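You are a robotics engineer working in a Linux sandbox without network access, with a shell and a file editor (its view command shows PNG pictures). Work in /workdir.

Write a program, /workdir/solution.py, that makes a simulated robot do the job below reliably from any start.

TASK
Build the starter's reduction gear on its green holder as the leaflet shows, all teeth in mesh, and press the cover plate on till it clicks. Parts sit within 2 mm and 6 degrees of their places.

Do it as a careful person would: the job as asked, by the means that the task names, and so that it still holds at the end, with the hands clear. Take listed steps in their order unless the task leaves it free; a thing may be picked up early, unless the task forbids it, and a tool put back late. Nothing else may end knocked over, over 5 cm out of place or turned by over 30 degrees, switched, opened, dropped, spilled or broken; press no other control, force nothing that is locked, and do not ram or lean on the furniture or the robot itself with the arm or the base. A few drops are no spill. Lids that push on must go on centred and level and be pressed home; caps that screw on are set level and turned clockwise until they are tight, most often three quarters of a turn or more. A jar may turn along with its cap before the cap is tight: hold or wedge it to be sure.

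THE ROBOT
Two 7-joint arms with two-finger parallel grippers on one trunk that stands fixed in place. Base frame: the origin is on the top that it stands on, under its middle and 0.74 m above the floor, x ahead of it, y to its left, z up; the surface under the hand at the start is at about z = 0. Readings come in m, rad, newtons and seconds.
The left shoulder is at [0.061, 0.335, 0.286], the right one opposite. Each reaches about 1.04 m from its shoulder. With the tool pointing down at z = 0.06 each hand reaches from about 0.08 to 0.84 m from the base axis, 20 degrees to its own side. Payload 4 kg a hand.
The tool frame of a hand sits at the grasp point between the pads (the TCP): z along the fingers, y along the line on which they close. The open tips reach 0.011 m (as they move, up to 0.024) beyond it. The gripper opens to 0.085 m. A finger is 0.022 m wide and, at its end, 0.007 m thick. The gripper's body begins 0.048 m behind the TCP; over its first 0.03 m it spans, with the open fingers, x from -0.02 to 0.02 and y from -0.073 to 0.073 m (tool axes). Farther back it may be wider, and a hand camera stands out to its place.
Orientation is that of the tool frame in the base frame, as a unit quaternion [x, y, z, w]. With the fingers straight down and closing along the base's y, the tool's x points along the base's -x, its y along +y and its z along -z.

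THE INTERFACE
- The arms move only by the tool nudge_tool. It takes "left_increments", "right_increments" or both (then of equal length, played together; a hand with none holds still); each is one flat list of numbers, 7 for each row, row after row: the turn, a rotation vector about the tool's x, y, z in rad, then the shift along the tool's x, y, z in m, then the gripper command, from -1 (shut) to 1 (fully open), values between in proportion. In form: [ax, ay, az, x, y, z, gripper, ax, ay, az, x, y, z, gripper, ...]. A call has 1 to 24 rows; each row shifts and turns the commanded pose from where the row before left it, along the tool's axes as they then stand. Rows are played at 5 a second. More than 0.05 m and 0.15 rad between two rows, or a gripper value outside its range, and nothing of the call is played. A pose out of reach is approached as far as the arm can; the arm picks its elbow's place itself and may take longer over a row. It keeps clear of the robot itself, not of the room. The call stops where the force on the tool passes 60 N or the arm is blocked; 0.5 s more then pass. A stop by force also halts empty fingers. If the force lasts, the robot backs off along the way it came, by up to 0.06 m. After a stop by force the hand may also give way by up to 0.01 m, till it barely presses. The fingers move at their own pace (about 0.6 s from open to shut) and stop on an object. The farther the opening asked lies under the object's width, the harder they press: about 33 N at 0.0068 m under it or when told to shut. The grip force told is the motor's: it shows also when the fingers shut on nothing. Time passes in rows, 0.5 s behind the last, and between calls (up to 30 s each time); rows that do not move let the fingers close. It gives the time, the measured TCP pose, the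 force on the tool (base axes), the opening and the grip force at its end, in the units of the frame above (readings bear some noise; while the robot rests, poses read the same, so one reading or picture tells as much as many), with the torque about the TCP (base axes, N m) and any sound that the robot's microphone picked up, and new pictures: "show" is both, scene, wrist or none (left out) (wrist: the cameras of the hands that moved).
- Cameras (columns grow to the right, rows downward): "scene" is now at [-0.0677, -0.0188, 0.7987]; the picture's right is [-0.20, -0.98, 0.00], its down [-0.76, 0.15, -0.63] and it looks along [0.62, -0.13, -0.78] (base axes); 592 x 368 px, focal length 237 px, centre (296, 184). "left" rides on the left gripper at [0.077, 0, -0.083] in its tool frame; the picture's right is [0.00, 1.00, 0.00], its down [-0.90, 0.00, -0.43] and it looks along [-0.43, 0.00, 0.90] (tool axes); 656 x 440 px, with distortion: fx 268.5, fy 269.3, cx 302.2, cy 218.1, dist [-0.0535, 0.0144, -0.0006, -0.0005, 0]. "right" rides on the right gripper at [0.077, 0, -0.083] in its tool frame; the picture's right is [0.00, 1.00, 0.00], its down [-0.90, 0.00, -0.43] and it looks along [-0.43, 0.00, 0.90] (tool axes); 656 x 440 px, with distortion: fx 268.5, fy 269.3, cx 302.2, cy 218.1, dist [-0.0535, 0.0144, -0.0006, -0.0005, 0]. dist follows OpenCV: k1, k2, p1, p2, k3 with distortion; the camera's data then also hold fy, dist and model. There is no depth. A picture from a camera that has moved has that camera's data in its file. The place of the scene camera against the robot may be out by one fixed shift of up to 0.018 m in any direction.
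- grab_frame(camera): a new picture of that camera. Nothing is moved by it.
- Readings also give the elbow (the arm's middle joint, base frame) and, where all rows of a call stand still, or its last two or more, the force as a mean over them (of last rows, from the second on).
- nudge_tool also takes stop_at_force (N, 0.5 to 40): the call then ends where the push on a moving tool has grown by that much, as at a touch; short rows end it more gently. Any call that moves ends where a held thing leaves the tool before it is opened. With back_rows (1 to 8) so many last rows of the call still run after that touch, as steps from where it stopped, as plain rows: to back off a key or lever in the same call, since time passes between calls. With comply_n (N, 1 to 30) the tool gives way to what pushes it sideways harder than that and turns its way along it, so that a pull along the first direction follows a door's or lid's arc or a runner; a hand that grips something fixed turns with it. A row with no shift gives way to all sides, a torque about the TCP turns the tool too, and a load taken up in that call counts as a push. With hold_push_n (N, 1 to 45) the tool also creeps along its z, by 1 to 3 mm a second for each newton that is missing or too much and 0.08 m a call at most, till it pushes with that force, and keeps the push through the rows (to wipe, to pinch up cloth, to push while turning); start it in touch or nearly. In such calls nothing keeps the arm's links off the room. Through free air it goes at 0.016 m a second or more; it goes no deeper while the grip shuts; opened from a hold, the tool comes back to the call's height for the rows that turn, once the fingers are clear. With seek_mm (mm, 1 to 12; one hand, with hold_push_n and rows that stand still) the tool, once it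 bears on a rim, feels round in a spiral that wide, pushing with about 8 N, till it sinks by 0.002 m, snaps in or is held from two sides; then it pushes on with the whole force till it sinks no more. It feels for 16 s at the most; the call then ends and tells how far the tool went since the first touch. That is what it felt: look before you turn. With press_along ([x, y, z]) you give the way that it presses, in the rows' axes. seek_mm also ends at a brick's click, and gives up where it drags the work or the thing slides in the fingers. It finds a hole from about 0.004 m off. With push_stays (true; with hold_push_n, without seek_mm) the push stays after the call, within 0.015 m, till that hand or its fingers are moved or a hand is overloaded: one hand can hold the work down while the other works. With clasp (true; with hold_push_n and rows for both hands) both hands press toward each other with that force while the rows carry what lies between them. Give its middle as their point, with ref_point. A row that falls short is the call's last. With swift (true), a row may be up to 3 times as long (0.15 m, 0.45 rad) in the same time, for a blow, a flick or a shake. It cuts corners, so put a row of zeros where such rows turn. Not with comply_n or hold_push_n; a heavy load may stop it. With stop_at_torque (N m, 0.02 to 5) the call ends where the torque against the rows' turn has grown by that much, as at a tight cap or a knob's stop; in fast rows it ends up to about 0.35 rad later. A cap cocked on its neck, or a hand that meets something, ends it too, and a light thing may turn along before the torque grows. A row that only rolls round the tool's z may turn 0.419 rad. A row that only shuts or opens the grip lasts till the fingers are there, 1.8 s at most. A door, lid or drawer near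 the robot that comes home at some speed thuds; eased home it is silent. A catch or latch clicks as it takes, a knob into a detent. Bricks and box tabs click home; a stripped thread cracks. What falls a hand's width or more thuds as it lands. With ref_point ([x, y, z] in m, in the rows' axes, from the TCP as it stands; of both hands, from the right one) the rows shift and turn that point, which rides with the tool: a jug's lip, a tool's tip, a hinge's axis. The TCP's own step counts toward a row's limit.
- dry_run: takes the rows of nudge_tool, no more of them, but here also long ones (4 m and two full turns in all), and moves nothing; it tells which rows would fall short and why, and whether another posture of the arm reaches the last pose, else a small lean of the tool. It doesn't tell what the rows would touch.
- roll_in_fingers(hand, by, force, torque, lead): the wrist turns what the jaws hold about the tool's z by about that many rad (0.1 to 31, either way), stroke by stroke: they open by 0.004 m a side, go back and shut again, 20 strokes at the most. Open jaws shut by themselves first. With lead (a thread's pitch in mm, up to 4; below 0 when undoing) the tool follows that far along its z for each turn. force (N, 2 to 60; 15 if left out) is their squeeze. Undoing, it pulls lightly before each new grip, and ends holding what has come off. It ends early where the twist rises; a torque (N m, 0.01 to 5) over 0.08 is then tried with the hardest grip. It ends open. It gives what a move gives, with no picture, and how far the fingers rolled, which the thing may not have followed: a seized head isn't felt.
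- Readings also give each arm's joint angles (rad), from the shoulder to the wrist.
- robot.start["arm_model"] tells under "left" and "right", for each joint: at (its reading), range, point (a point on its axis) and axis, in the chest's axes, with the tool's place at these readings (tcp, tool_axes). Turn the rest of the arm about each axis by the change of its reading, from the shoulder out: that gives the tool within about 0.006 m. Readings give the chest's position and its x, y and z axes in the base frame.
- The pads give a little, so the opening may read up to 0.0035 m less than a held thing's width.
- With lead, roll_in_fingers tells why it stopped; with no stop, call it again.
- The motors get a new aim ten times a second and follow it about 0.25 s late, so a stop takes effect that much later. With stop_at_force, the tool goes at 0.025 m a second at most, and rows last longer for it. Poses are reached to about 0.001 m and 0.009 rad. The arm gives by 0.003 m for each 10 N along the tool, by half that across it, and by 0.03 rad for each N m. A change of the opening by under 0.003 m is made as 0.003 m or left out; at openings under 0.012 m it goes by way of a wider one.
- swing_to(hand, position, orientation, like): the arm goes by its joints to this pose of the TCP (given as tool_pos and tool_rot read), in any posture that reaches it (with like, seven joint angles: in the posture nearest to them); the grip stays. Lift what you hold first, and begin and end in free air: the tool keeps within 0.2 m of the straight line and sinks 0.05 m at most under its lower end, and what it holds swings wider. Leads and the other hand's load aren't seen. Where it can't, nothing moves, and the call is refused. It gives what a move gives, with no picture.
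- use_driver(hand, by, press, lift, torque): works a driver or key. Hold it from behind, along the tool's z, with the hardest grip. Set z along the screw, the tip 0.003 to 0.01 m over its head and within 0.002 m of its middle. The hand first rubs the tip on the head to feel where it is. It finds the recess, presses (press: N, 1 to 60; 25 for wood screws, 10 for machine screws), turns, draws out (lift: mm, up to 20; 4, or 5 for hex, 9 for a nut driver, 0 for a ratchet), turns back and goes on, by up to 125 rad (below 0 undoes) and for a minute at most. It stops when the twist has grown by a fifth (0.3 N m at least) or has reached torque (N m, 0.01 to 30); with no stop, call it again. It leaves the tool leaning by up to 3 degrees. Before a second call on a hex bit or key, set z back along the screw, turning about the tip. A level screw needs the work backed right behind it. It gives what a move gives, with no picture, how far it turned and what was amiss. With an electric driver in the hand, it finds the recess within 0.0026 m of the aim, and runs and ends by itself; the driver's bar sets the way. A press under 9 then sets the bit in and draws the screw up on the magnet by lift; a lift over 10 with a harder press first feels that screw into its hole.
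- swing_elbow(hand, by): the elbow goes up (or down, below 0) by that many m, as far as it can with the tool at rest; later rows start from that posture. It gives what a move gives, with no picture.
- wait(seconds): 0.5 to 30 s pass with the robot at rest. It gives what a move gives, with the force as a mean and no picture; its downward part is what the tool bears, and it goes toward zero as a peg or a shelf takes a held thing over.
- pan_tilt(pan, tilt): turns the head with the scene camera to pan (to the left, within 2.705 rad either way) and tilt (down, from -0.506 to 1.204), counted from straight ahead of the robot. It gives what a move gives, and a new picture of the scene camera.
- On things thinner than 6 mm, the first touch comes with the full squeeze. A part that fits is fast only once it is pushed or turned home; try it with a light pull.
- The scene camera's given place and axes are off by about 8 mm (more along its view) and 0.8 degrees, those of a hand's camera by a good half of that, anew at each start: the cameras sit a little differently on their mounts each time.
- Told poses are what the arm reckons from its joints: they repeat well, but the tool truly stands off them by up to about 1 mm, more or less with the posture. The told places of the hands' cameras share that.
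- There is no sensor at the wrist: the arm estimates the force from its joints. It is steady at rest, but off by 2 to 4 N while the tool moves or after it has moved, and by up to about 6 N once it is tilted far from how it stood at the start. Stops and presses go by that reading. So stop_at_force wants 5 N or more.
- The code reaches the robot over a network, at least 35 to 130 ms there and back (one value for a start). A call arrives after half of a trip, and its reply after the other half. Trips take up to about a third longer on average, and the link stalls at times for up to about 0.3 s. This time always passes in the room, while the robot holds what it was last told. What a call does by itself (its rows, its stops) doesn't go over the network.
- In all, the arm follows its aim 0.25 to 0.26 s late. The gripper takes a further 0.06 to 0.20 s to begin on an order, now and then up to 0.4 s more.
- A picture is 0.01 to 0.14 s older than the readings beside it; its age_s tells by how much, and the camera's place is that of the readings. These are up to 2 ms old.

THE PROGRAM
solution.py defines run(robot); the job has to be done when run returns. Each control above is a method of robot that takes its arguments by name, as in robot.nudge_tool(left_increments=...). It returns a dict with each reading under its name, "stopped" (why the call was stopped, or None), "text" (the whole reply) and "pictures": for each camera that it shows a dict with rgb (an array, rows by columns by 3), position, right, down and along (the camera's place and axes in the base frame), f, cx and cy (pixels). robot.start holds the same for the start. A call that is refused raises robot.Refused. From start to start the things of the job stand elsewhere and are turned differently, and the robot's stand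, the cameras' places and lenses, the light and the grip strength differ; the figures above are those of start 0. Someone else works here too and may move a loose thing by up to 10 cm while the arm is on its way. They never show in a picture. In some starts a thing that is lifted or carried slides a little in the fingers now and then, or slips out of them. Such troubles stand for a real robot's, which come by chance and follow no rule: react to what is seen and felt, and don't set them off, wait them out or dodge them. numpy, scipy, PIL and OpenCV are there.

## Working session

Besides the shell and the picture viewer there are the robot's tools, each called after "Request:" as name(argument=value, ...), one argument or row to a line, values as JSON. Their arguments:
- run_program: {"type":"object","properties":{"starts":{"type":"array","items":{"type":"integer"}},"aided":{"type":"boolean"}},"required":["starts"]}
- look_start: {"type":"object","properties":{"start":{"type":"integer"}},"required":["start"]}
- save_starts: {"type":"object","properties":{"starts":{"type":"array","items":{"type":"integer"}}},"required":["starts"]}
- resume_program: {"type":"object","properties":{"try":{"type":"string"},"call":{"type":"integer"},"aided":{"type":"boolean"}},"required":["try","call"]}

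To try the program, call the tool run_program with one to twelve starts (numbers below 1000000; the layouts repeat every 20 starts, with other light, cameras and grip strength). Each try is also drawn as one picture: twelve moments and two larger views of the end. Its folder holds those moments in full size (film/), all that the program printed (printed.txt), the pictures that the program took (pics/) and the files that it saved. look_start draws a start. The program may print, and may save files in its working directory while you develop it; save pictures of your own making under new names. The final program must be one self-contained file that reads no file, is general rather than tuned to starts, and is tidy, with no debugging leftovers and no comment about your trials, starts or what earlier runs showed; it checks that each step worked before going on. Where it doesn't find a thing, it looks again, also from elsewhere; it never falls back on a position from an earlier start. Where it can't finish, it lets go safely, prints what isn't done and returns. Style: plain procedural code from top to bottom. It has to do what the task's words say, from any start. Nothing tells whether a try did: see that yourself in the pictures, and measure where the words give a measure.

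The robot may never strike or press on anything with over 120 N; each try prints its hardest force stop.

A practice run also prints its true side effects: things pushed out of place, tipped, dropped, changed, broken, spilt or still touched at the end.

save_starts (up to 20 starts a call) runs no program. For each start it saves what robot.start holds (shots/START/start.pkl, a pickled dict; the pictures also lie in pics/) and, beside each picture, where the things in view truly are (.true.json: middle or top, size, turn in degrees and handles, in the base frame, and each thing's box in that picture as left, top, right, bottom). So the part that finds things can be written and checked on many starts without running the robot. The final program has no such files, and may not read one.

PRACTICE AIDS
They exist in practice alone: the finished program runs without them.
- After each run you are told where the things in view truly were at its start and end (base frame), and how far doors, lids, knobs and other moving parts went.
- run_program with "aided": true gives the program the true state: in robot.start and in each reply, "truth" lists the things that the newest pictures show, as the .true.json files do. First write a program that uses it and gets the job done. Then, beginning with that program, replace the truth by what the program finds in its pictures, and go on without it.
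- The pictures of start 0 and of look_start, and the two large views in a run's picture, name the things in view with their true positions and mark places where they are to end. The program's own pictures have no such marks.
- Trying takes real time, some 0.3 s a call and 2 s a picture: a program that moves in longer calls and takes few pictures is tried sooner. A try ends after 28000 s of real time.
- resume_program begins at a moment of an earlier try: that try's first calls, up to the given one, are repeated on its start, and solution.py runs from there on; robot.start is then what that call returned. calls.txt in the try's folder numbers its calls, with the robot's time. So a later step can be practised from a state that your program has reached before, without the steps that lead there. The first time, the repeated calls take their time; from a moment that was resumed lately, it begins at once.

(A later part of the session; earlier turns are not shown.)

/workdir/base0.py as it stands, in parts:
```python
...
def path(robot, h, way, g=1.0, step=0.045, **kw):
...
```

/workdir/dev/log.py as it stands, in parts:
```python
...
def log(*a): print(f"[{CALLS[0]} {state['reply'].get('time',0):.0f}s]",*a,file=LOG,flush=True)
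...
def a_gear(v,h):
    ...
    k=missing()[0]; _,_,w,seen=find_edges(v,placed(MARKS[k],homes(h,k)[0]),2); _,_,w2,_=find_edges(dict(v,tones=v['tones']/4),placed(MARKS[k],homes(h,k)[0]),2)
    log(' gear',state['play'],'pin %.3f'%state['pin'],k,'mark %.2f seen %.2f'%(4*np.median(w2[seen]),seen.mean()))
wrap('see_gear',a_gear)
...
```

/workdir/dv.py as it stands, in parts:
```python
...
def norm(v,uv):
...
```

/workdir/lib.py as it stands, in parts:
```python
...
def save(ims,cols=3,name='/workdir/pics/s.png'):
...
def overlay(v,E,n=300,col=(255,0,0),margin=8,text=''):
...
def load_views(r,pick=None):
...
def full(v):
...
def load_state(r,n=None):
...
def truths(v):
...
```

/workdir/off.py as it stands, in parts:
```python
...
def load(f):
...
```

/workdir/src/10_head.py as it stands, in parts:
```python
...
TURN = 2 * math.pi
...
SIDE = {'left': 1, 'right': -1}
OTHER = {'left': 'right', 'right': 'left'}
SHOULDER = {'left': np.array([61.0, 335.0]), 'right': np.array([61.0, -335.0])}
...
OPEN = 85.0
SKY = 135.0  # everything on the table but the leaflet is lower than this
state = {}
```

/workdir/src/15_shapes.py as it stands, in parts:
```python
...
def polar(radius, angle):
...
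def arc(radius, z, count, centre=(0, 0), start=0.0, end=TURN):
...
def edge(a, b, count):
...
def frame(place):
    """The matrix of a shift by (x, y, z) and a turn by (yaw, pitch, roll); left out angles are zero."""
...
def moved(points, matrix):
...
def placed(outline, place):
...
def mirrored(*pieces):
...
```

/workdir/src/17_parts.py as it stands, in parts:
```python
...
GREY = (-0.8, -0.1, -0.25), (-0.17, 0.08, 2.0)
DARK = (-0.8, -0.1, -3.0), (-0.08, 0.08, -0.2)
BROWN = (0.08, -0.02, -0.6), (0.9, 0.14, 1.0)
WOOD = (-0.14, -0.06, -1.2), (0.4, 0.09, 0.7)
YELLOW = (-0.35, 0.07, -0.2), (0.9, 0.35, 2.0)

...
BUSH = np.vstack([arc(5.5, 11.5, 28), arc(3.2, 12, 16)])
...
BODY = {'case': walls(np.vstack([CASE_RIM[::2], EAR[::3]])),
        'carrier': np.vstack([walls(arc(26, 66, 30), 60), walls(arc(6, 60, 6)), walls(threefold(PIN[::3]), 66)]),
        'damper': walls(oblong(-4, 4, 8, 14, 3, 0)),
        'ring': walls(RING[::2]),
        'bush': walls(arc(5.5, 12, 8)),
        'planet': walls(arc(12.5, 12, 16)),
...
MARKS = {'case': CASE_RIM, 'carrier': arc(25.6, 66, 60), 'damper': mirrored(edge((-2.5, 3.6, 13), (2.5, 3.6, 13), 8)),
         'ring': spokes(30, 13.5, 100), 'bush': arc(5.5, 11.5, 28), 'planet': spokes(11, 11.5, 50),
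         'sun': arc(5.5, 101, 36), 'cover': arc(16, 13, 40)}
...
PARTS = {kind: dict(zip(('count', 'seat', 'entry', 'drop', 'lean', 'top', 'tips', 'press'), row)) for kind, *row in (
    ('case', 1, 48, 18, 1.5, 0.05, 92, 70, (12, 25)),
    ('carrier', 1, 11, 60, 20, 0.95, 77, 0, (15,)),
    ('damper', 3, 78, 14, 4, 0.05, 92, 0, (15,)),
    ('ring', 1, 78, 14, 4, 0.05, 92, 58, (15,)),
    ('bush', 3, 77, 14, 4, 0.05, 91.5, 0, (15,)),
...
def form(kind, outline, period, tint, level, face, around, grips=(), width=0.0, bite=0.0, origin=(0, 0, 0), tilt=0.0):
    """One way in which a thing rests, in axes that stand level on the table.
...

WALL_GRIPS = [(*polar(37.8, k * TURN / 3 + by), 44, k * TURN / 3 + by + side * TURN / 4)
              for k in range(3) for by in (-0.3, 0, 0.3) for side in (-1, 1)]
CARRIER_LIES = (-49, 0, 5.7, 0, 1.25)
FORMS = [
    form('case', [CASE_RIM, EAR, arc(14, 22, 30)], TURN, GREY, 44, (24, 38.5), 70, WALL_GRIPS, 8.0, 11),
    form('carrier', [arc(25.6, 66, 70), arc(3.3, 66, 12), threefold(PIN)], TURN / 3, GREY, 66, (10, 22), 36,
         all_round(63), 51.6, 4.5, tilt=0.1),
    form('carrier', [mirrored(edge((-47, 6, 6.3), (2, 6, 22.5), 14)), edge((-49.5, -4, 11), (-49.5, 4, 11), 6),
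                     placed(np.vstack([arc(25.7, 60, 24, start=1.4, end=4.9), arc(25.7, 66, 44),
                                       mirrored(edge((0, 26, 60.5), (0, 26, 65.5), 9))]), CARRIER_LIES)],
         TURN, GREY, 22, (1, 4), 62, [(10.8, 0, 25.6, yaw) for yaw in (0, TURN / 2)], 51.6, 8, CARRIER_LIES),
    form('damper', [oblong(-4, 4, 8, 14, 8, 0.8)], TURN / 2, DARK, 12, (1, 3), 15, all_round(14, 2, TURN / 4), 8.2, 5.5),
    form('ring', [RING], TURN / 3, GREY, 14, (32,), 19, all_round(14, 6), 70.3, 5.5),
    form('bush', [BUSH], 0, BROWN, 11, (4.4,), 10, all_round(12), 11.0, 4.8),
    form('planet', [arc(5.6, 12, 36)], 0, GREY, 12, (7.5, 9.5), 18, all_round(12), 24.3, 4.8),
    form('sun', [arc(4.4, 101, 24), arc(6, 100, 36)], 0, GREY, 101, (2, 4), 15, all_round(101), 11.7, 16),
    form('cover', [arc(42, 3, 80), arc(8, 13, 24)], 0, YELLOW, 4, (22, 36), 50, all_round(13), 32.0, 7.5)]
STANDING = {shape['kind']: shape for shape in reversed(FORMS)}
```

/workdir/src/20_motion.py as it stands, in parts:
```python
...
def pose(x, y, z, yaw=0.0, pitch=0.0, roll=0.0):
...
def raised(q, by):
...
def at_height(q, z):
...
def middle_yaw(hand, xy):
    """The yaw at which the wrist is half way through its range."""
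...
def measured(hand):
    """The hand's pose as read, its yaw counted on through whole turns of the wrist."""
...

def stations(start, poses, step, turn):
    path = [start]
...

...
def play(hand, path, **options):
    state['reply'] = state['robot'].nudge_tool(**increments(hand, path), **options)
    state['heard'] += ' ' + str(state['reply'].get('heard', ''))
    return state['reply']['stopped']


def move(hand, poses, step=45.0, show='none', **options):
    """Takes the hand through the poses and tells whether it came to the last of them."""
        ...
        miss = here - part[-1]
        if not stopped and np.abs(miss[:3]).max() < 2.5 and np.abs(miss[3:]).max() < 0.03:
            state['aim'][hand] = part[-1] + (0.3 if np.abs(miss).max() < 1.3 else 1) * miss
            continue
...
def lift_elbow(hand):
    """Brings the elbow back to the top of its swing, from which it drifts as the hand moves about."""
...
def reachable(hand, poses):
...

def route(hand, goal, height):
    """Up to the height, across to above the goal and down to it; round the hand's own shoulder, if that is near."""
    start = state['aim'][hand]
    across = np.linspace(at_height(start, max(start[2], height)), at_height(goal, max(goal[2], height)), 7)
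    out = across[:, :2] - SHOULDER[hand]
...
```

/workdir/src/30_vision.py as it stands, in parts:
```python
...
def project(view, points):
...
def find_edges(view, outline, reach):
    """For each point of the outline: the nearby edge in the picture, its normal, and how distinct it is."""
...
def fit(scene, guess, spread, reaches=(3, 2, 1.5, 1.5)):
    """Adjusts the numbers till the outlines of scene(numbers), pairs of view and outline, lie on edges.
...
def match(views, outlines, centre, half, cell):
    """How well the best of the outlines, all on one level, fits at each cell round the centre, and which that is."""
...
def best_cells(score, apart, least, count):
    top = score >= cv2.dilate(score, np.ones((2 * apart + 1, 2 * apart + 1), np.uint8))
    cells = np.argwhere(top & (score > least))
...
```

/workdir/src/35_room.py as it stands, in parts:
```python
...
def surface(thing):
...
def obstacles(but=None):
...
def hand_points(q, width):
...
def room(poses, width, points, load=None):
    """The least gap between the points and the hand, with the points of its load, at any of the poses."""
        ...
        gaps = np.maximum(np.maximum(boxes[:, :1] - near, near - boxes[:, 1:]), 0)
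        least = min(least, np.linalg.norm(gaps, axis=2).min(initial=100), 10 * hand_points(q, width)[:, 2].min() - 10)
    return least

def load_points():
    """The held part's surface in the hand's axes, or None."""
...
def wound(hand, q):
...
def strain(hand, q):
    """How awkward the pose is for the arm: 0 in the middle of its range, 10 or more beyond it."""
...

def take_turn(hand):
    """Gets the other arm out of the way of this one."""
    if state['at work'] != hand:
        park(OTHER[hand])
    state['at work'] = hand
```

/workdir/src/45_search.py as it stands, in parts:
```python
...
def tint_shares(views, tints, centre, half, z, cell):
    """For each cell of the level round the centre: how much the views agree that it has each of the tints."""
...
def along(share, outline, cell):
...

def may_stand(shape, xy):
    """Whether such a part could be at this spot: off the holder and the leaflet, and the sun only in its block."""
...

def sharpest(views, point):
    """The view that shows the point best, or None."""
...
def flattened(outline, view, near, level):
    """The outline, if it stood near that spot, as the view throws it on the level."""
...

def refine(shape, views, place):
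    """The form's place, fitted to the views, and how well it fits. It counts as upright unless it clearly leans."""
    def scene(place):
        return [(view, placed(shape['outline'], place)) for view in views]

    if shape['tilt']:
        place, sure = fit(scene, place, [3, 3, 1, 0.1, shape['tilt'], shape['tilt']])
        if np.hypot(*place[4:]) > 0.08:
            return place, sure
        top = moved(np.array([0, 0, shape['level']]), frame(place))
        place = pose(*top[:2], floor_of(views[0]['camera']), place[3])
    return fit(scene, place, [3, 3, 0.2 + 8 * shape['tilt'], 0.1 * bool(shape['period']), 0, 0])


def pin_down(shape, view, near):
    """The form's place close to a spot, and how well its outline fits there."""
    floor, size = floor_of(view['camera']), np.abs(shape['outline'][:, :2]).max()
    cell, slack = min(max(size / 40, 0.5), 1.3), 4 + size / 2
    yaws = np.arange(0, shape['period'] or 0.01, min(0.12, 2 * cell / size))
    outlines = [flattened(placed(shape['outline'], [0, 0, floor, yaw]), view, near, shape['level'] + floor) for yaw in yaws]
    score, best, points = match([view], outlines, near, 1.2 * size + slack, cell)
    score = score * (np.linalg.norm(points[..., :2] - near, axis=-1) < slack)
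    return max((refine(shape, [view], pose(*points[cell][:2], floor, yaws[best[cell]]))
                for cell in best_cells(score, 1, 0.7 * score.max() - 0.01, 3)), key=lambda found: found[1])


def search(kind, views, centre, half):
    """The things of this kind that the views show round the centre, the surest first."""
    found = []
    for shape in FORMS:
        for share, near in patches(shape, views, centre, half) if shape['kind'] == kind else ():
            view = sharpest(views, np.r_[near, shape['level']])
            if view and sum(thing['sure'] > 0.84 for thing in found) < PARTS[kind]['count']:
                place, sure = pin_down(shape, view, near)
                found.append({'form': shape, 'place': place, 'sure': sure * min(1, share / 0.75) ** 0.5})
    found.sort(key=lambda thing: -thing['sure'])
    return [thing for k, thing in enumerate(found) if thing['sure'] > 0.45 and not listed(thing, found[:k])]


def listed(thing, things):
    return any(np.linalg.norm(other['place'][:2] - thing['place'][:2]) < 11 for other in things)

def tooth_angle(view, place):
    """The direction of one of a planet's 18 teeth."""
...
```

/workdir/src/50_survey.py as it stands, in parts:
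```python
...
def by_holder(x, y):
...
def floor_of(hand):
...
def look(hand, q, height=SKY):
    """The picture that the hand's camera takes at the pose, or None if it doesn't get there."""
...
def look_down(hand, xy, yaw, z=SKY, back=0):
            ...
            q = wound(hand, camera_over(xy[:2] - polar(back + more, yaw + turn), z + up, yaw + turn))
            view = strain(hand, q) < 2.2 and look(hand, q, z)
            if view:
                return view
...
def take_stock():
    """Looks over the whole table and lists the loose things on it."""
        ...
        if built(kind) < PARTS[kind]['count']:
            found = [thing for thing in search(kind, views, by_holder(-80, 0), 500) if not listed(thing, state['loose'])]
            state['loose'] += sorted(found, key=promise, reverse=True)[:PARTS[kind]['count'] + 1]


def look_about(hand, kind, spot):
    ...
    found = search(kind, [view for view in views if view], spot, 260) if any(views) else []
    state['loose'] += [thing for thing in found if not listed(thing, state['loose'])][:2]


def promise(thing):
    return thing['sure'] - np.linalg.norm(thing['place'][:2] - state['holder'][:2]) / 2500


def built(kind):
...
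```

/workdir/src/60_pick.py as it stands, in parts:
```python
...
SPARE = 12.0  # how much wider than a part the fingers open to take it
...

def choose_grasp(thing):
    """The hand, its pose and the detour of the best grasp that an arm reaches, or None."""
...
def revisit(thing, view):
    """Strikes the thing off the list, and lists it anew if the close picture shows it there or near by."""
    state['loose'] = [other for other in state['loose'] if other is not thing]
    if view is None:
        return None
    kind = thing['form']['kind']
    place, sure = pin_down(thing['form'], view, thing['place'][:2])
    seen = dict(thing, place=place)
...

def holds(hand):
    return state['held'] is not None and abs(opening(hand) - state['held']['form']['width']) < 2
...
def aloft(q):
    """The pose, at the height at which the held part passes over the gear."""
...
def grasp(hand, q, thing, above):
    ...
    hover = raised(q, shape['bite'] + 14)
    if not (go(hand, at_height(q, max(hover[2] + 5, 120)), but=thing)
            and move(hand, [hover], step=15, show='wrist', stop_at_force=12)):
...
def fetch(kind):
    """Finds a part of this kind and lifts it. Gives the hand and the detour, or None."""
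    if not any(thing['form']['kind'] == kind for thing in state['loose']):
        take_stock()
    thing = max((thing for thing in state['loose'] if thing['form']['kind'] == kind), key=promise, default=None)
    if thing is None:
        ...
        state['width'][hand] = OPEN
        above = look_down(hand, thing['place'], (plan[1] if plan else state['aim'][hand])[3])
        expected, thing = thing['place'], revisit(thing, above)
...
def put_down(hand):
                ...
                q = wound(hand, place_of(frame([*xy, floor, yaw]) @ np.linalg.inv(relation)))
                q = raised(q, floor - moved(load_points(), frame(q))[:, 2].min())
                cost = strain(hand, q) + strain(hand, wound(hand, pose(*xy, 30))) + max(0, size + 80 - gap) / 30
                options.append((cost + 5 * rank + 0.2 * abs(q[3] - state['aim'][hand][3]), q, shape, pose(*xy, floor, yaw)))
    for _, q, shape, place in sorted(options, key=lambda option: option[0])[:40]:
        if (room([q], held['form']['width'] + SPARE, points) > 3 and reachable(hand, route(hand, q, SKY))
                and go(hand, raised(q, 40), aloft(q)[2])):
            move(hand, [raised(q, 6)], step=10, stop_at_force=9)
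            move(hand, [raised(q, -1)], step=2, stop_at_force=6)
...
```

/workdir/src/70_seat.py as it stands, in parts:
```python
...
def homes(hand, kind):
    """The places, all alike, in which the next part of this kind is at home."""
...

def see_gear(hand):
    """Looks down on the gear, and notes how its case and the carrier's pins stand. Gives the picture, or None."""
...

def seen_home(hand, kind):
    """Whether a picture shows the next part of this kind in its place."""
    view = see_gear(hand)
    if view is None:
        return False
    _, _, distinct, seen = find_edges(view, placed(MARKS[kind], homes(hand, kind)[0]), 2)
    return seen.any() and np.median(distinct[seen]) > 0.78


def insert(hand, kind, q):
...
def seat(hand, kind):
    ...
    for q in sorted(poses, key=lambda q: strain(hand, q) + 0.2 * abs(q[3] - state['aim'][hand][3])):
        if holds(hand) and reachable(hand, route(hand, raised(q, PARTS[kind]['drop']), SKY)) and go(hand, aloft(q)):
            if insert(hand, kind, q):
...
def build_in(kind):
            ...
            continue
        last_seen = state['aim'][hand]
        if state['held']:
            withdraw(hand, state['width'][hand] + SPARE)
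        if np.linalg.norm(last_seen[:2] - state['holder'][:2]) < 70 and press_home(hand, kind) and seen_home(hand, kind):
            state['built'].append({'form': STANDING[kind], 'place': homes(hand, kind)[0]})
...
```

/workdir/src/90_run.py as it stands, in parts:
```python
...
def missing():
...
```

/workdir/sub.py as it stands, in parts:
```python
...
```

View /workdir/pics/s.png

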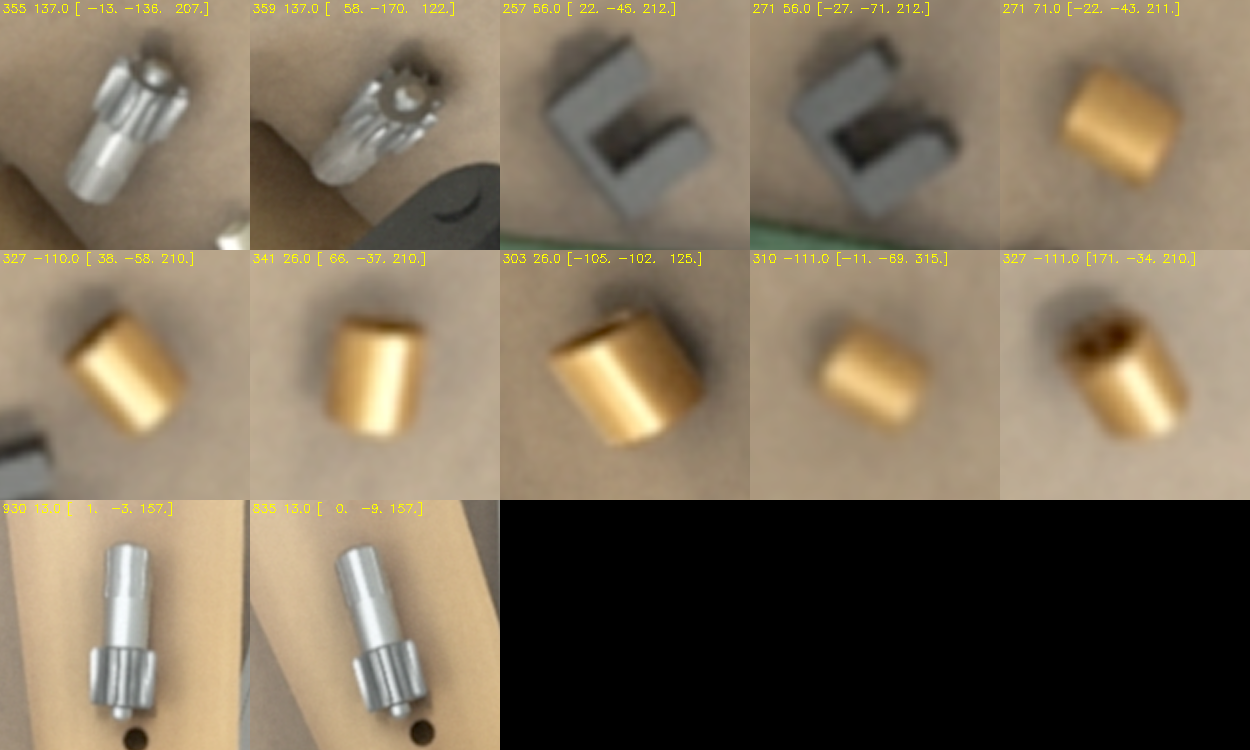

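```bash
cd /workdir && cp -r src /tmp/src_028 && cat > /tmp/e1.py <<'E'
import sys; sys.path.insert(0,'/workdir')
from sub import sub
# ---- motion
sub('20','''    state['heard'] += ' ' + str(state['reply'].get('heard', ''))
''','''    state['heard'] += ' ' + str(state['reply'].get('heard', ''))
    if not is_at(OTHER[hand], state['aim'][OTHER[hand]]):
        state['aim'][OTHER[hand]] = measured(OTHER[hand])
''')
sub('20','''def stations(''','''def is_at(hand, q):
    return (np.abs(measured(hand) - q) < pose(2.5, 2.5, 2.5, 0.03, 0.03, 0.03)).all()


def stations(''')
sub('20','''        if not stopped and np.abs(miss[:3]).max() < 2.5 and np.abs(miss[3:]).max() < 0.03:
''','''        if not stopped and is_at(hand, part[-1]):
''')
sub('20','''def route(hand, goal, height):
    """Up to the height, across to above the goal and down to it; round the hand's own shoulder, if that is near."""
    start = state['aim'][hand]
''','''def route(hand, start, goal, height):
    """Up to the height, across to above the goal and down to it; round the hand's own shoulder, if that is near."""
''')
sub('35','''        least = min(least, np.linalg.norm(gaps, axis=2).min(initial=100), 10 * hand_points(q, width)[:, 2].min() - 10)
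''','''        over_table = hand_points(q, width)[:, 2].min() - state['holder'][2]
        least = min(least, np.linalg.norm(gaps, axis=2).min(initial=100), 10 * (over_table - 1))
''')
s=open('/workdir/src/35_room.py').read()
s=s[:s.index('def go(')]+'''def way_to(hand, goal, height=SKY, then=(), but=None):
    """A free way to the goal at that height, straight or else by the holder, or None.

    The arm has to reach all of it, and from there the further poses.
    """
    if strain(hand, goal) >= 10:
        return None
    start, points = state['aim'][hand], obstacles(but)
    leave, arrive = (np.r_[state['holder'][:2], max(height, start[2], goal[2]), q[3:]] for q in (start, goal))
    for way in (route(hand, start, goal, height), route(hand, start, leave, SKY) + route(hand, arrive, goal, height)):
        free = room(stations(way[0], way[1:], 30, 0.3), state['width'][hand], points, load_points()) >= 1
        if free and reachable(hand, way + list(then)):
            return way
    return None


def go(hand, goal, height=SKY, then=(), but=None, show='none'):
    """Takes the hand to the goal if there is a way, and tells whether it came there."""
    lift_elbow(hand)
    way = way_to(hand, goal, height, then, but)
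    return way is not None and move(hand, way, show=show)


def park(hand):
    """Swings the arm as far to its own side as there is room, and tells whether it is out of the way."""
    for turn in np.arange(1.3, -0.9, -0.3):
        for radius, z in ((390, 210), (330, 210), (280, 330)):
            xy = SHOULDER[hand] + polar(radius, state['holder'][3] + SIDE[hand] * turn)
            if go(hand, pose(*xy, z, middle_yaw(hand, xy) - SIDE[hand] * 1.2), z):
                return True
    return False


def take_turn(hand):
    """Tells whether this arm may work, after getting the other one out of its way."""
    if state['at work'] != hand and park(OTHER[hand]):
        state['at work'] = hand
    return state['at work'] == hand


'''
open('/workdir/src/35_room.py','w').write(s)
sub('50','''    take_turn(hand)
    views = []
''','''    if not take_turn(hand):
        return []
    views = []
''')
sub('50','''            view = strain(hand, q) < 2.2 and look(hand, q, z)
''','''            view = strain(hand, q) < 2.2 and room([q], OPEN, BODY['robot']) > 40 and look(hand, q, z)
''')
sub('60','''        take_turn(hand)
        for q in [option[3] for option in options if option[0] == detour and option[2] == hand][:20]:
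            if reachable(hand, route(hand, q, SKY)):
                return hand, q, detour
''','''        poses = [option[3] for option in options if option[0] == detour and option[2] == hand]
        for q in poses[:16] if take_turn(hand) else ():
            state['width'][hand] = thing['form']['width'] + SPARE
            if way_to(hand, over(q, thing), then=[q], but=thing):
                return hand, q, detour
''')
sub('60','''def choose_grasp(''','''def over(q, thing):
    return at_height(q, max(q[2] + thing['form']['bite'] + 19, 120))


def choose_grasp(''')
sub('60','''go(hand, at_height(q, max(hover[2] + 5, 120)), but=thing)''','''go(hand, over(q, thing), then=[q], but=thing)''')
sub('60','''                q = raised(q, floor - moved(load_points(), frame(q))[:, 2].min())
                cost = strain(hand, q) + strain(hand, wound(hand, pose(*xy, 30))) + max(0, size + 80 - gap) / 30
                options.append((cost + 5 * rank + 0.2 * abs(q[3] - state['aim'][hand][3]), q, shape, pose(*xy, floor, yaw)))
''','''                foot = moved(load_points(), frame(q))[:, 2].min()
                fall = max(0, foot + 2.5 - hand_points(q, held['form']['width'])[:, 2].min())
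                cost = strain(hand, q) + strain(hand, wound(hand, pose(*xy, 30))) + max(0, size + 80 - gap) / 30
                cost += 5 * rank + max(0, fall - 8) + 0.2 * abs(q[3] - state['aim'][hand][3])
                options.append((cost, raised(q, floor - foot + fall), shape, pose(*xy, floor, yaw)))
''')
sub('60','''        if (room([q], held['form']['width'] + SPARE, points) > 3 and reachable(hand, route(hand, q, SKY))
                and go(hand, raised(q, 40), aloft(q)[2])):
''','''        if room([q], held['form']['width'] + SPARE, points) > 3 and go(hand, raised(q, 40), aloft(q)[2], then=[q]):
''')
sub('70','''reachable(hand, route(hand, raised(q, PARTS[kind]['drop']), SKY)) and go(hand, aloft(q)):''','''go(hand, aloft(q), then=[raised(q, PARTS[kind]['drop'])]):''')
# ---- forms
sub('17','''CARRIER_LIES = (-49, 0, 5.7, 0, 1.25)
''','''CARRIER_LIES = (-49, 0, 5.7, 0, 1.25)
''')
sub('17','''WALL_GRIPS =''','''def lengthwise(x, z):
    return [(x, 0, z, 0), (x, 0, z, TURN / 2)]


WALL_GRIPS =''')
sub('17','''[(10.8, 0, 25.6, yaw) for yaw in (0, TURN / 2)]''','''lengthwise(10.8, 25.6)''')
sub('17','''    form('ring',''','''    form('damper', [mirrored(edge((-7, 0, 8), (-7, 7, 8), 5), edge((-6, 8, 8), (6, 8, 8), 8), edge((-2, 3, 8), (5, 3, 8), 6),
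                             edge((7, 4.5, 8), (7, 7.5, 8), 3), edge((-3, 0, 8), (-3, 2, 8), 2))],
         TURN, DARK, 7, (5.5,), 16, lengthwise(0, 8), 16.2, 1.5, (-7, 0, 4, 0, TURN / 4)),
    form('ring',''')
sub('17','''    form('planet',''','''    form('bush', [mirrored(edge((-5, 5.5, 5.5), (5, 5.5, 5.5), 10), edge((-6, 0, 10), (-6, 4, 10), 4),
                           edge((6, 0, 10), (6, 4, 10), 4))],
         TURN / 2, BROWN, 8, (2, 4), 13, lengthwise(1, 8), 11.0, 1.5, (-6, 0, 5.5, 0, TURN / 4)),
    form('planet',''')
sub('17','''    form('sun',''','''    form('planet', [mirrored(edge((-4, 12.3, 12.3), (4, 12.3, 12.3), 6), edge((-6, 0, 22), (-6, 10, 19), 9),
                             edge((6, 0, 22), (6, 10, 19), 9))],
         TURN / 2, GREY, 20, (2, 4.5), 19, lengthwise(3, 13), 24.3, 3, (-6, 0, 12.3, 0, TURN / 4)),
    form('sun',''')
sub('17','''    form('cover',''','''    form('sun', [mirrored(edge((-2, 6, 8.2), (19, 6, 6), 14), edge((-16, 8.7, 9.7), (-5, 8.7, 8.5), 8),
                          edge((-16.5, 3.5, 15), (-16.5, 8, 13), 4), edge((21.4, 0, 11), (21.4, 3.5, 10), 4))],
         TURN, GREY, 12, (2, 4), 28, lengthwise(9, 8.5), 11.7, 1.5, (-79.6, 0, 16.3, 0, 1.675)),
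    form('cover',''')
E
python /tmp/e1.py && cat > t16.py <<'E'
# radii of the bush's edges
from lib import *
C=pickle.load(open('/tmp/cands.pkl','rb'))
for x in sorted(C['bush',True],key=lambda x:x[2])[:20:2]:
    load_state(x[4]); f=full(next(v for v in load_views(x[4]) if v['n']==x[5]))
    res=[]
    for r0,z in((3.0,12),(5.5,11.5)):
        p,s=fit(lambda p:[(f,placed(arc(p[2],z,30),[p[0],p[1],x[6][2]]))],[*x[6][:2],r0],[1,1,1],(1.5,1.5,1.5)); res+=[round(p[2],2),round(s,2)]
    print(x[:3],res)
E
python t16.py | sed 's/np.float[0-9]*//g'
```

```text
((0.71), (1.0), 2) [(2.82), (0.99), (5.17), (0.99)]
((0.6), (1.0), 3) [(2.53), (0.99), (5.16), (0.99)]
((0.67), (1.0), 3) [(2.71), (0.97), (5.17), (0.99)]
((0.68), (1.0), 3) [(2.8), (0.99), (5.11), (0.99)]
((0.6), (1.0), 4) [(2.49), (0.99), (5.18), (0.98)]
((0.65), (1.0), 4) [(2.58), (0.99), (5.18), (0.99)]
((0.77), (1.0), 33) [(2.69), (0.99), (5.27), (1.0)]
((0.73), (0.5), 68) [(2.71), (0.99), (5.25), (0.95)]
((0.78), (0.95), 94) [(2.76), (0.99), (5.33), (0.89)]
((0.74), (0.93), 101) [(3.04), (0.99), (5.09), (0.96)]
```

```bash
cd /workdir && cat > /tmp/e2.py <<'E'
import sys; sys.path.insert(0,'/workdir')
from sub import sub
sub('17',"form('bush', [BUSH], 0,","form('bush', [arc(5.2, 11.5, 28), arc(2.7, 12, 16)], 0,")
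sub('17',"YELLOW =","GREEN = (-1.6, 0.15, -2.5), (-0.1, 1.2, 0.8)\nYELLOW =")
sub('30','''    top = score >= cv2.dilate(''','''    score = score + 0.01 * cv2.blur(score, (5, 5))
    top = score >= cv2.dilate(''')
s=open('/workdir/src/45_search.py').read()
a,b=s.index('def may_stand('),s.index('def sharpest(')
s=s[:a]+'''def seen_from(name, xy):
    """The spot in the axes of the holder, the block or the leaflet."""
    return moved(np.r_[xy[:2], 0], np.linalg.inv(frame(state[name])))[:2]


def ground(shape, xy):
    """The height of what the form would rest on at this spot, or None if it could not be there."""
    (x, y), (behind, beside) = seen_from('holder', xy), seen_from('leaflet', xy)
    on_block = 'block' in state and (np.abs(seen_from('block', xy)) < (65, 30)).all()
    if math.hypot(x, y) < 34 or behind > (0 if abs(beside) < 230 else 150):
        return None
    if shape is STANDING['sun']:
        return 0 if np.linalg.norm(state.get('block', xy)[:2] - xy) < 160 else None
    if shape['kind'] != 'carrier' and on_block:
        return 63
    return 6 if -50 < x < 75 and abs(y) < 60 else 0


def patches(shape, views, centre, half):
    """Spots where the form's tint lies on bare ground as it would on the part, each with how much so."""
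    cell, spots = 1.5 if half < 200 else 2.0, []
    face, around = np.vstack([arc(radius, 0, 90) for radius in shape['face']]), arc(shape['around'], 0, 90)
    for rise, middle, wide in [(0, centre, half)] + [(63, state.get('block'), 100)] * ('block' in state):
        (share, wood, green), points = tint_shares(views, [shape['tint'], WOOD, GREEN], middle, wide, shape['level'] + rise, cell)
        score = (along(share, face, cell) - along(share, around, cell)) * np.minimum(2 * along(wood + green, around, cell), 1)
        for spot in best_cells(score, round(min(shape['around'], 30) / cell), 0.3, 80):
            height = ground(shape, points[spot][:2])
            if height is not None and abs(height - rise) < 10:
                spots.append((score[spot], np.r_[points[spot][:2], height]))
    return sorted(spots, key=lambda spot: -spot[0])[:10]


def stands_out(thing, view):
    """How much of a narrow band round the thing's silhouette shows bare ground."""
    body = np.zeros_like(view['clear'])
    cv2.fillConvexPoly(body, cv2.convexHull(np.round(project(view, surface(thing))).astype(np.int32)), 1)
    band = (cv2.dilate(body, np.ones((9, 9))) > cv2.dilate(body, np.ones((3, 3)))) & (view['clear'] > 0)
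    bare = cv2.inRange(view['tints'], *WOOD) | cv2.inRange(view['tints'], *GREEN)
    return np.count_nonzero(bare[band]) / max(1, band.sum())


'''+s[b:]
a,b=s.index('def refine('),s.index('def listed(')
s=s[:a]+'''def refine(shape, views, place):
    """The form's place, fitted to the views, and how well it fits. It counts as upright unless it clearly leans."""
    def scene(place):
        return [(view, placed(shape['outline'], place)) for view in views]

    if shape['tilt']:
        place, sure = fit(scene, place, [3, 3, 1, 0.1, shape['tilt'], shape['tilt']])
        if np.hypot(*place[4:]) > 0.08:
            return place, sure
        top = moved(np.array([0, 0, shape['level']]), frame(place))
        place = pose(*top[:2], floor_of(views[0]['camera']), place[3])
    return fit(scene, place, [3, 3, 0.2 + 8 * shape['tilt'], 0.1 * bool(shape['period']), 0, 0])


def pin_down(shape, view, near):
    """The thing of this form that fits best close to a spot, with how sure that is."""
    floor, size = floor_of(view['camera']) + near[2], np.abs(shape['outline'][:, :2]).max()
    cell, slack = min(max(size / 40, 0.5), 1.3), 4 + size / 2
    yaws = np.arange(0, shape['period'] or 0.01, min(0.12, 2 * cell / size))
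    outlines = [flattened(placed(shape['outline'], [0, 0, floor, yaw]), view, near, shape['level'] + floor) for yaw in yaws]
    score, best, points = match([view], outlines, near, 1.2 * size + slack, cell)
    score = score * (np.linalg.norm(points[..., :2] - near[:2], axis=-1) < slack)
    fits = []
    for spot in best_cells(score, 1, 0.7 * score.max() - 0.01, 3):
        place, sure = refine(shape, [view], pose(*points[spot][:2], floor, yaws[best[spot]]))
        fits.append({'form': shape, 'place': place})
        fits[-1].update(fit=sure, bare=stands_out(fits[-1], view))
        fits[-1]['sure'] = sure * min(1, 0.3 + fits[-1]['bare'])
    return max(fits, key=lambda thing: thing['sure'])


def search(kind, views, centre, half):
    """The things of this kind that the views show round the centre, the surest first."""
    found = []
    for shape in FORMS:
        for share, near in patches(shape, views, centre, half) if shape['kind'] == kind else ():
            view = sharpest(views, near + [0, 0, shape['level']])
            if view and sum(thing['sure'] > 0.84 for thing in found) < PARTS[kind]['count']:
                found.append(pin_down(shape, view, near))
                found[-1]['sure'] *= min(1, share / 0.75) ** 0.5
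                found[-1]['share'] = share
    found.sort(key=lambda thing: -thing['sure'])
    return [thing for k, thing in enumerate(found) if thing['sure'] > 0.45 and not listed(thing, found[:k])]


'''+s[b:]
open('/workdir/src/45_search.py','w').write(s)
E
python /tmp/e2.py && cat > t13.py <<'E'
# true vs false candidates in close views: t13.py kinds mode runs
from lib import *
import collections
from t8 import NAME,MID
out=collections.defaultdict(list)
kinds=sys.argv[1].split(',')
def middle(t): return moved(np.array(MID[t['form']['kind']]),frame(t['place'])@frame(t['form']['origin']))
for r in sys.argv[3:]:
    V=load_views(r); load_state(r); done=[]
    for v in V:
        if v['who'][1]!='look_down' or (v['tool'][2]>180)!=(sys.argv[2]=='high') or v['who'][2]=='see_gear': continue
        if any(np.linalg.norm(v['eye']-e)<25 for e in done) and '027' not in r: continue
        done.append(v['eye'])
        f=full(v); T=truths(v)
        for k in kinds:
          for sh in FORMS:
            if sh['kind']!=k: continue
            got=[]
            for share,near in patches(sh,[f],f['eye'],130 if sys.argv[2]!='high' else 200):
                if not sharpest([f],near+[0,0,sh['level']]): continue
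                th=pin_down(sh,f,near); s=th['sure']*min(1,share/0.75)**0.5
                if listed(th,got): continue
                got.append(th); c=middle(th)
                t=min(T,key=lambda t:np.linalg.norm(np.array(t['centre'])*1000-c)) if T else None
                d=np.linalg.norm(np.array(t['centre'])*1000-c) if t else 999
                nm=t['name']+(' L' if 30<t.get('tilt',0)<150 else '') if d<30 else 'none'
                lying=sh is not STANDING[k]
                ok=nm==NAME[k]+' L'*lying and d<(4 if k in('damper','bush','planet','sun') else 9)
                if ok or s>0.4: out[k+' L'*lying,ok].append((round(float(s),2),round(float(th['fit']),2),round(float(th['bare']),2),round(float(share),2),round(np.linalg.norm(c[:2]-f['eye'][:2])),nm,round(d),r,v['n'],th['place']))
pickle.dump(dict(out),open('/tmp/cands.pkl','wb'))
for (k,ok),l in sorted(out.items()):
    l.sort(key=lambda x:x[0]*(1 if ok else -1))
    print(k,ok,len(l),'median',np.median([x[:4] for x in l],axis=0))
    for x in l[:4]: print('    ',*x[:9])
E
time python t13.py damper,bush,planet,sun low 026_start1 026_start8 027_start0 028_start3 028_start9 2>&1 | sed 's/np.float[0-9]*//g'
```

```text
bush False 13 median [0.57 0.57 0.92 0.85]
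     0.69 0.69 0.94 0.85 84 planet bush L 4 027_start0 327
     0.67 0.67 0.9 0.92 103 planet bush L 4 027_start0 313
     0.65 0.65 0.89 0.85 78 planet bush L 5 027_start0 313
     0.65 0.65 0.92 0.92 52 planet bush L 4 027_start0 341
bush True 18 median [0.96 0.96 1.   1.  ]
     0.69 0.95 1.0 0.4 122 planet bush 1 027_start0 271
     0.78 0.96 1.0 0.5 68 planet bush 1 028_start3 82
     0.84 0.84 1.0 0.78 131 planet bush 1 028_start3 605
     0.91 0.91 1.0 0.95 94 planet bush 1 028_start3 508
bush L False 55 median [0.47 0.52 1.   0.66]
     0.8 0.8 0.92 1.0 120 planet bush L 4 027_start0 285
     0.79 0.79 0.93 0.98 117 planet bush L 4 027_start0 299
     0.64 0.67 0.99 0.68 2 planet bush 3 028_start9 265
     0.63 0.72 1.0 0.57 48 planet bush 2 028_start9 179
bush L True 8 median [0.8  0.8  1.   0.77]
     0.64 0.66 0.99 0.72 148 planet bush L 2 027_start0 355
     0.7 0.7 0.99 0.84 67 planet bush L 3 027_start0 327
     0.71 0.71 0.99 1.0 46 planet bush L 2 027_start0 271
     0.79 0.79 1.0 0.76 88 planet bush L 0 027_start0 327
damper False 85 median [0.5  0.64 0.81 0.69]
     0.91 0.91 0.92 1.0 95 gear damper 5 028_start3 219
     0.89 0.91 0.84 0.73 153 gear damper 8 028_start3 141
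     0.84 0.84 0.86 1.0 108 gear damper 6 028_start9 153
     0.81 0.81 0.86 0.91 150 sun gear 17 027_start0 70
damper True 14 median [0.79 0.79 1.   1.  ]
     0.72 0.72 1.0 1.0 6 gear damper 0 027_start0 186
     0.72 0.72 1.0 1.0 8 gear damper 1 028_start3 110
     0.73 0.73 1.0 1.0 7 gear damper 0 027_start0 243
     0.78 0.78 1.0 1.0 8 gear damper 1 028_start3 141
damper L False 68 median [0.48 0.59 0.69 0.65]
     0.8 0.8 1.0 0.81 91 gear damper 3 027_start0 84
     0.75 0.75 0.82 0.95 69 gear damper L 6 027_start0 341
     0.73 0.73 0.87 0.77 111 gear damper 5 028_start9 153
     0.71 0.73 0.94 0.71 176 sun gear 14 027_start0 84
damper L True 4 median [0.8  0.8  0.95 0.98]
     0.73 0.73 0.94 0.94 97 gear damper L 1 027_start0 313
     0.79 0.79 0.98 0.98 76 gear damper L 1 027_start0 271
     0.8 0.8 0.97 0.98 50 gear damper L 1 027_start0 257
     0.83 0.83 0.93 1.0 136 gear damper L 1 027_start0 355
planet False 30 median [0.54 0.67 0.79 0.52]
     0.7 0.97 1.0 0.39 148 none 33 028_start9 357
     0.68 0.99 1.0 0.35 9 sun gear 12 027_start0 172
     0.68 0.98 1.0 0.36 3 sun gear 12 028_start9 448
     0.65 0.97 0.98 0.34 134 sun gear 28 028_start9 153
planet True 31 median [0.89 0.89 1.   0.93]
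     0.62 0.62 1.0 0.86 7 planet gear 2 027_start0 355
     0.67 0.67 1.0 0.79 150 planet gear 1 028_start3 719
     0.68 0.68 1.0 0.99 161 planet gear 1 028_start3 110
     0.69 0.78 1.0 0.58 146 planet gear 1 027_start0 341
planet L False 162 median [0.5  0.58 0.75 0.73]
     0.8 0.8 0.86 1.0 124 sun gear L 13 027_start0 355
     0.74 0.75 0.91 0.72 142 planet gear 10 028_start3 719
     0.73 0.75 0.67 0.79 93 ring gear 24 027_start0 172
     0.73 0.73 0.79 1.0 117 sun gear 10 028_start9 153
sun False 17 median [0.44 0.48 0.82 0.74]
     0.6 0.64 0.84 0.66 137 sun gear 30 027_start0 158
     0.59 0.59 0.85 0.82 126 none 137 028_start3 804
     0.55 0.61 0.81 0.6 124 none 102 028_start9 101
     0.48 0.48 0.75 0.9 138 sun gear L 29 028_start3 844
sun True 5 median [0.83 0.83 1.   1.  ]
     0.7 0.7 1.0 1.0 111 sun gear 1 028_start9 101
     0.73 0.73 1.0 1.0 120 sun gear 3 028_start9 357
     0.83 0.83 1.0 1.0 7 sun gear 0 027_start0 172
     0.84 0.84 1.0 1.0 109 sun gear 1 028_start9 153
sun L False 111 median [0.49 0.51 0.87 0.84]
     0.63 0.63 0.98 1.0 120 sun gear 15 028_start9 153
     0.62 0.68 0.61 0.81 151 none 91 027_start0 313
     0.61 0.61 0.95 0.83 127 none 69 027_start0 56
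     0.61 0.61 0.95 1.0 89 gear damper L 28 027_start0 271
sun L True 4 median [0.65 0.65 0.99 0.99]
     0.53 0.53 0.99 0.99 28 sun gear L 2 028_start3 826
     0.61 0.61 0.96 0.99 15 sun gear L 1 028_start3 804
     0.69 0.69 1.0 0.99 163 sun gear L 1 028_start3 844
     0.88 0.88 1.0 0.96 137 sun gear L 1 027_start0 355
real	5m37.568s
user	5m36.698s
sys	0m0.927s
```

```bash
cd /workdir && cat > t14.py <<'E'
from lib import *
C=pickle.load(open('/tmp/cands.pkl','rb'))
def view(r,n):
    load_state(r); return full(next(v for v in load_views(r) if v['n']==n))
ims=[]
def show(key,m):
    k=key[0].split()[0]; sh=[f for f in FORMS if f['kind']==k][int('L' in key[0])]
    for x in sorted(C.get(key,[]),key=lambda x:x[4])[:m]:
        f=view(x[7],x[8]); E=placed(sh['outline'],x[9])
        ims.append(overlay(f,E,200,margin=7,text=f'{x[0]} {x[2]} {x[4]} {x[5][:12]}'))
show(('sun L',True),4); show(('damper L',True),2); show(('bush L',True),6)
save(ims,6)
E
python t14.py && echo ok
```

```text
ok
```

View /workdir/pics/s.png

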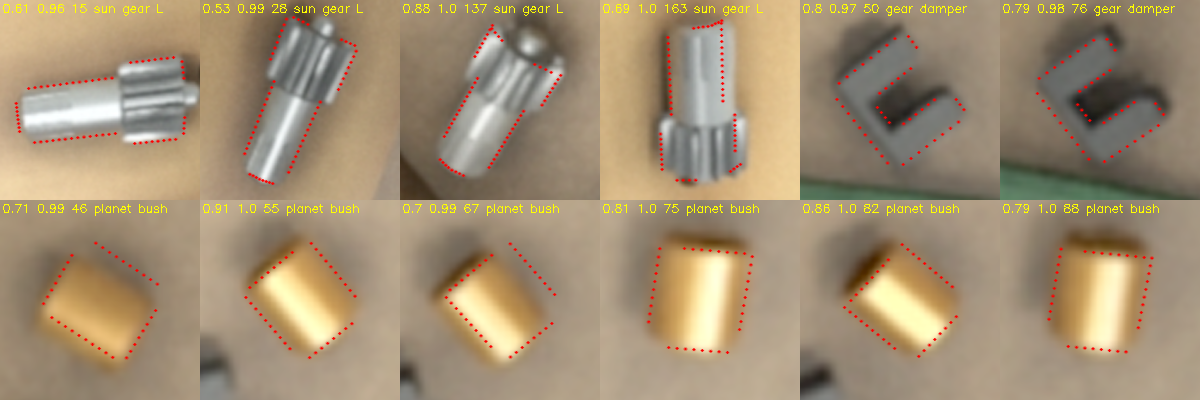

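```bash
cd /workdir && cat > /tmp/e3.py <<'E'
import sys; sys.path.insert(0,'/workdir')
from sub import sub
sub('17','''edge((-2, 6, 8.2), (19, 6, 6), 14), edge((-16, 8.7, 9.7), (-5, 8.7, 8.5), 8),
''','''edge((-2, 5.4, 8.2), (19, 5.4, 6), 14), edge((-16, 8.3, 9.7), (-5, 8.3, 8.5), 8),
                          edge((-3.2, 0, 16), (-3.2, 6, 14), 4),
''')
sub('17','edge((-5, 5.5, 5.5), (5, 5.5, 5.5), 10)','edge((-5, 5.2, 5.5), (5, 5.2, 5.5), 10)')
s=open('/workdir/src/45_search.py').read()
a,b=s.index('    fits = []\n'),s.index('def tooth_angle(')
s=s[:a]+'''    found = []
    for spot in best_cells(score, 1, 0.7 * score.max() - 0.01, 3):
        place, sure = refine(shape, [view], pose(*points[spot][:2], floor, yaws[best[spot]]))
        if shape['around'] < 30 and size < 30:
            sure *= stands_out({'form': shape, 'place': place}, view)
        found.append({'form': shape, 'place': place, 'sure': sure})
    return max(found, key=lambda thing: thing['sure'])


def search(kind, views, centre, half):
    """The things of this kind that the views show round the centre, the surest first."""
    found, wanted = [], PARTS[kind]['count'] - built(kind)
    others = [thing for thing in state['loose'] if thing['form']['kind'] != kind and thing['sure'] > 0.7]
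    for shape in FORMS:
        for share, near in patches(shape, views, centre, half) if shape['kind'] == kind else ():
            view = sharpest(views, near + [0, 0, shape['level']])
            if view and sum(thing['sure'] > 0.84 for thing in found) < wanted:
                thing = pin_down(shape, view, near)
                thing['sure'] *= min(1, share / 0.75) ** 0.5 * (1 if shape is STANDING[kind] else 0.9)
                found += [] if listed(thing, others) else [thing]
    found.sort(key=lambda thing: -thing['sure'])
    return [thing for k, thing in enumerate(found) if thing['sure'] > 0.45 and not listed(thing, found[:k])]


def listed(thing, things):
    """Whether one of the things takes up this one's spot."""
    return any(np.linalg.norm(np.vstack([surface(other), other['place'][:3]])[:, :2] - thing['place'][:2], axis=1).min() < 8
               for other in things)


'''+s[b:]
open('/workdir/src/45_search.py','w').write(s)
sub('50','''            found = [thing for thing in search(kind, views, by_holder(-80, 0), 500) if not listed(thing, state['loose'])]
            state['loose'] += sorted(found, key=promise, reverse=True)[:PARTS[kind]['count'] + 1]
''','''            note(search(kind, views, by_holder(-80, 0), 500), PARTS[kind]['count'] - built(kind) + 1)
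''')
sub('50','''    state['loose'] += [thing for thing in found if not listed(thing, state['loose'])][:2]
''','''    note(found, 2)


def note(things, most):
    """Adds the most promising of the things to the list."""
    new = [thing for thing in things if promise(thing) > 0.35 and not listed(thing, state['loose'])]
    state['loose'] += sorted(new, key=promise, reverse=True)[:most]
''')
sub('50','''    return thing['sure'] - np.linalg.norm(thing['place'][:2] - state['holder'][:2]) / 2500
''','''    """How likely the thing is one of the gear's parts, which lie about its holder, and is to be had."""
    away = np.linalg.norm(thing['place'][:2] - state['holder'][:2])
    return thing['sure'] - away / 2500 - max(0, away - 420) / 400 - 0.1 * thing.get('misses', 0)
''')
s=open('/workdir/src/60_pick.py').read()
a,b=s.index('    kind = thing[\'form\'][\'kind\']\n    place, sure = pin_down'),s.index('def holds(')
s=s[:a]+'''    kind, near = thing['form']['kind'], thing['place'][:2]
    seen = pin_down(thing['form'], view, np.r_[near, ground(thing['form'], near) or 0])
    if seen['sure'] < 0.7:
        found = [seen] + search(kind, [view], near, 130)
        seen = max(found, key=lambda seen: seen['sure'] - 0.2 * (np.linalg.norm(seen['place'][:2] - near) > 20))
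    if seen['sure'] < 0.55 or promise(seen) < 0.35:
        return None
    seen['misses'] = thing.get('misses', 0)
    if seen['form'] is STANDING['planet']:
        seen['place'][3] = tooth_angle(view, seen['place'])
    state['loose'] = [other for other in state['loose'] if not listed(other, [seen])] + [seen]
    return seen


'''+s[b:]
open('/workdir/src/60_pick.py','w').write(s)
sub('60','''    state['loose'] = [other for other in state['loose'] if other is not thing]
    return None


def put_down''','''    thing['misses'] += 1
    return None


def put_down''')
sub('60','''    if not any(thing['form']['kind'] == kind for thing in state['loose']):
        take_stock()
''','''    if not any(thing['form']['kind'] == kind and promise(thing) > 0.35 for thing in state['loose']):
        take_stock()
''')
sub('70','''def seen_home(hand, kind):
    """Whether a picture shows the next part of this kind in its place."""
    view = see_gear(hand)
    if view is None:
        return False
    _, _, distinct, seen = find_edges(view, placed(MARKS[kind], homes(hand, kind)[0]), 2)
    return seen.any() and np.median(distinct[seen]) > 0.78
''','''def seen_home(hand, kind):
    """How distinctly, from 0 to 1, a picture shows the next part of this kind in its place."""
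    view = see_gear(hand)
    if view is None:
        return 0.0
    _, _, distinct, seen = find_edges(view, placed(MARKS[kind], homes(hand, kind)[0]), 2)
    return np.median(distinct[seen]) if seen.any() else 0.0
''')
sub('70','''        last_seen = state['aim'][hand]
''','''        last_seen, doubt = state['aim'][hand], 0.78 if state['held'] else 0.5
''')
sub('70','''and seen_home(hand, kind):''','''and seen_home(hand, kind) > doubt:''')
sub('dev/log.py',"""    log(' gear',state['play'],'pin %.3f'%state['pin'],k,'mark %.2f seen %.2f'%(4*np.median(w2[seen]),seen.mean()))""",
"""    nx=''
    if len(missing())>1:
        state['built'].append({'form':STANDING[k]}); k2=missing()[0]; _,_,w3,s3=find_edges(dict(v,tones=v['tones']/4),placed(MARKS[k2],homes(h,k2)[0]),2); state['built'].pop(); nx='absent %s %.2f'%(k2,4*np.median(w3[s3]))
    log(' gear',state['play'],'pin %.3f'%state['pin'],k,'mark %.2f seen %.2f'%(4*np.median(w2[seen]),seen.mean()),nx)""")
E
python /tmp/e3.py && cat t4.py
```

```text
from lib import *
NAME={'case':'gear case','carrier':'planet carrier','damper':'gear damper','ring':'ring gear','bush':'planet bush','planet':'planet gear','sun':'sun gear','cover':'cover plate'}
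for s in map(int,sys.argv[2:]):
    V,T=load_survey(s); t0=time.time(); state['loose']=[]; state['leaflet']=np.r_[by_holder(150,0),state['holder'][2:]]
    state.pop('block',0); find_leaflet(V); find_block(V); B=[t for t in T if 'block' in t['name']][0]; L=[t for t in T if t['name']=='gear leaflet'][0]
    line=f"{s} leaflet {moved(np.array(L['centre'])*1000,np.linalg.inv(frame(state['leaflet'])))[:2].round()} {math.degrees(state['leaflet'][3])-L['yaw']-90:.0f}"
    line+=f" block {(state['block'][:2]-np.array(B['centre'][:2])*1000).round()} {(math.degrees(state['block'][3])-B['yaw']+90)%180-90:.0f}" if 'block' in state else ' NOBLOCK'
    for kind in (NAME if sys.argv[1]=='all' else sys.argv[1].split(',')):
        out=[]; F=search(kind,V,by_holder(-80,0),500); state['loose']+=F[:1]
        for f in F[:PARTS[kind]['count']+2]:
            p=f['place']
            d,t=min(((np.linalg.norm(np.array(t['centre'][:2])*1000-p[:2]),t) for t in T),key=lambda x:x[0])
            tag='*' if t['name']==NAME[kind] and d<15 else (t['name'][-7:] if d<40 else str(p[:2].astype(int)))
            out.append(f"{f['sure']*100:.0f}{'L' if len(f['form']['origin'])>3 else ''}{tag}")
        line+=f" |{kind} "+' '.join(out)
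    print(line,round(time.time()-t0),'s',flush=True)
```

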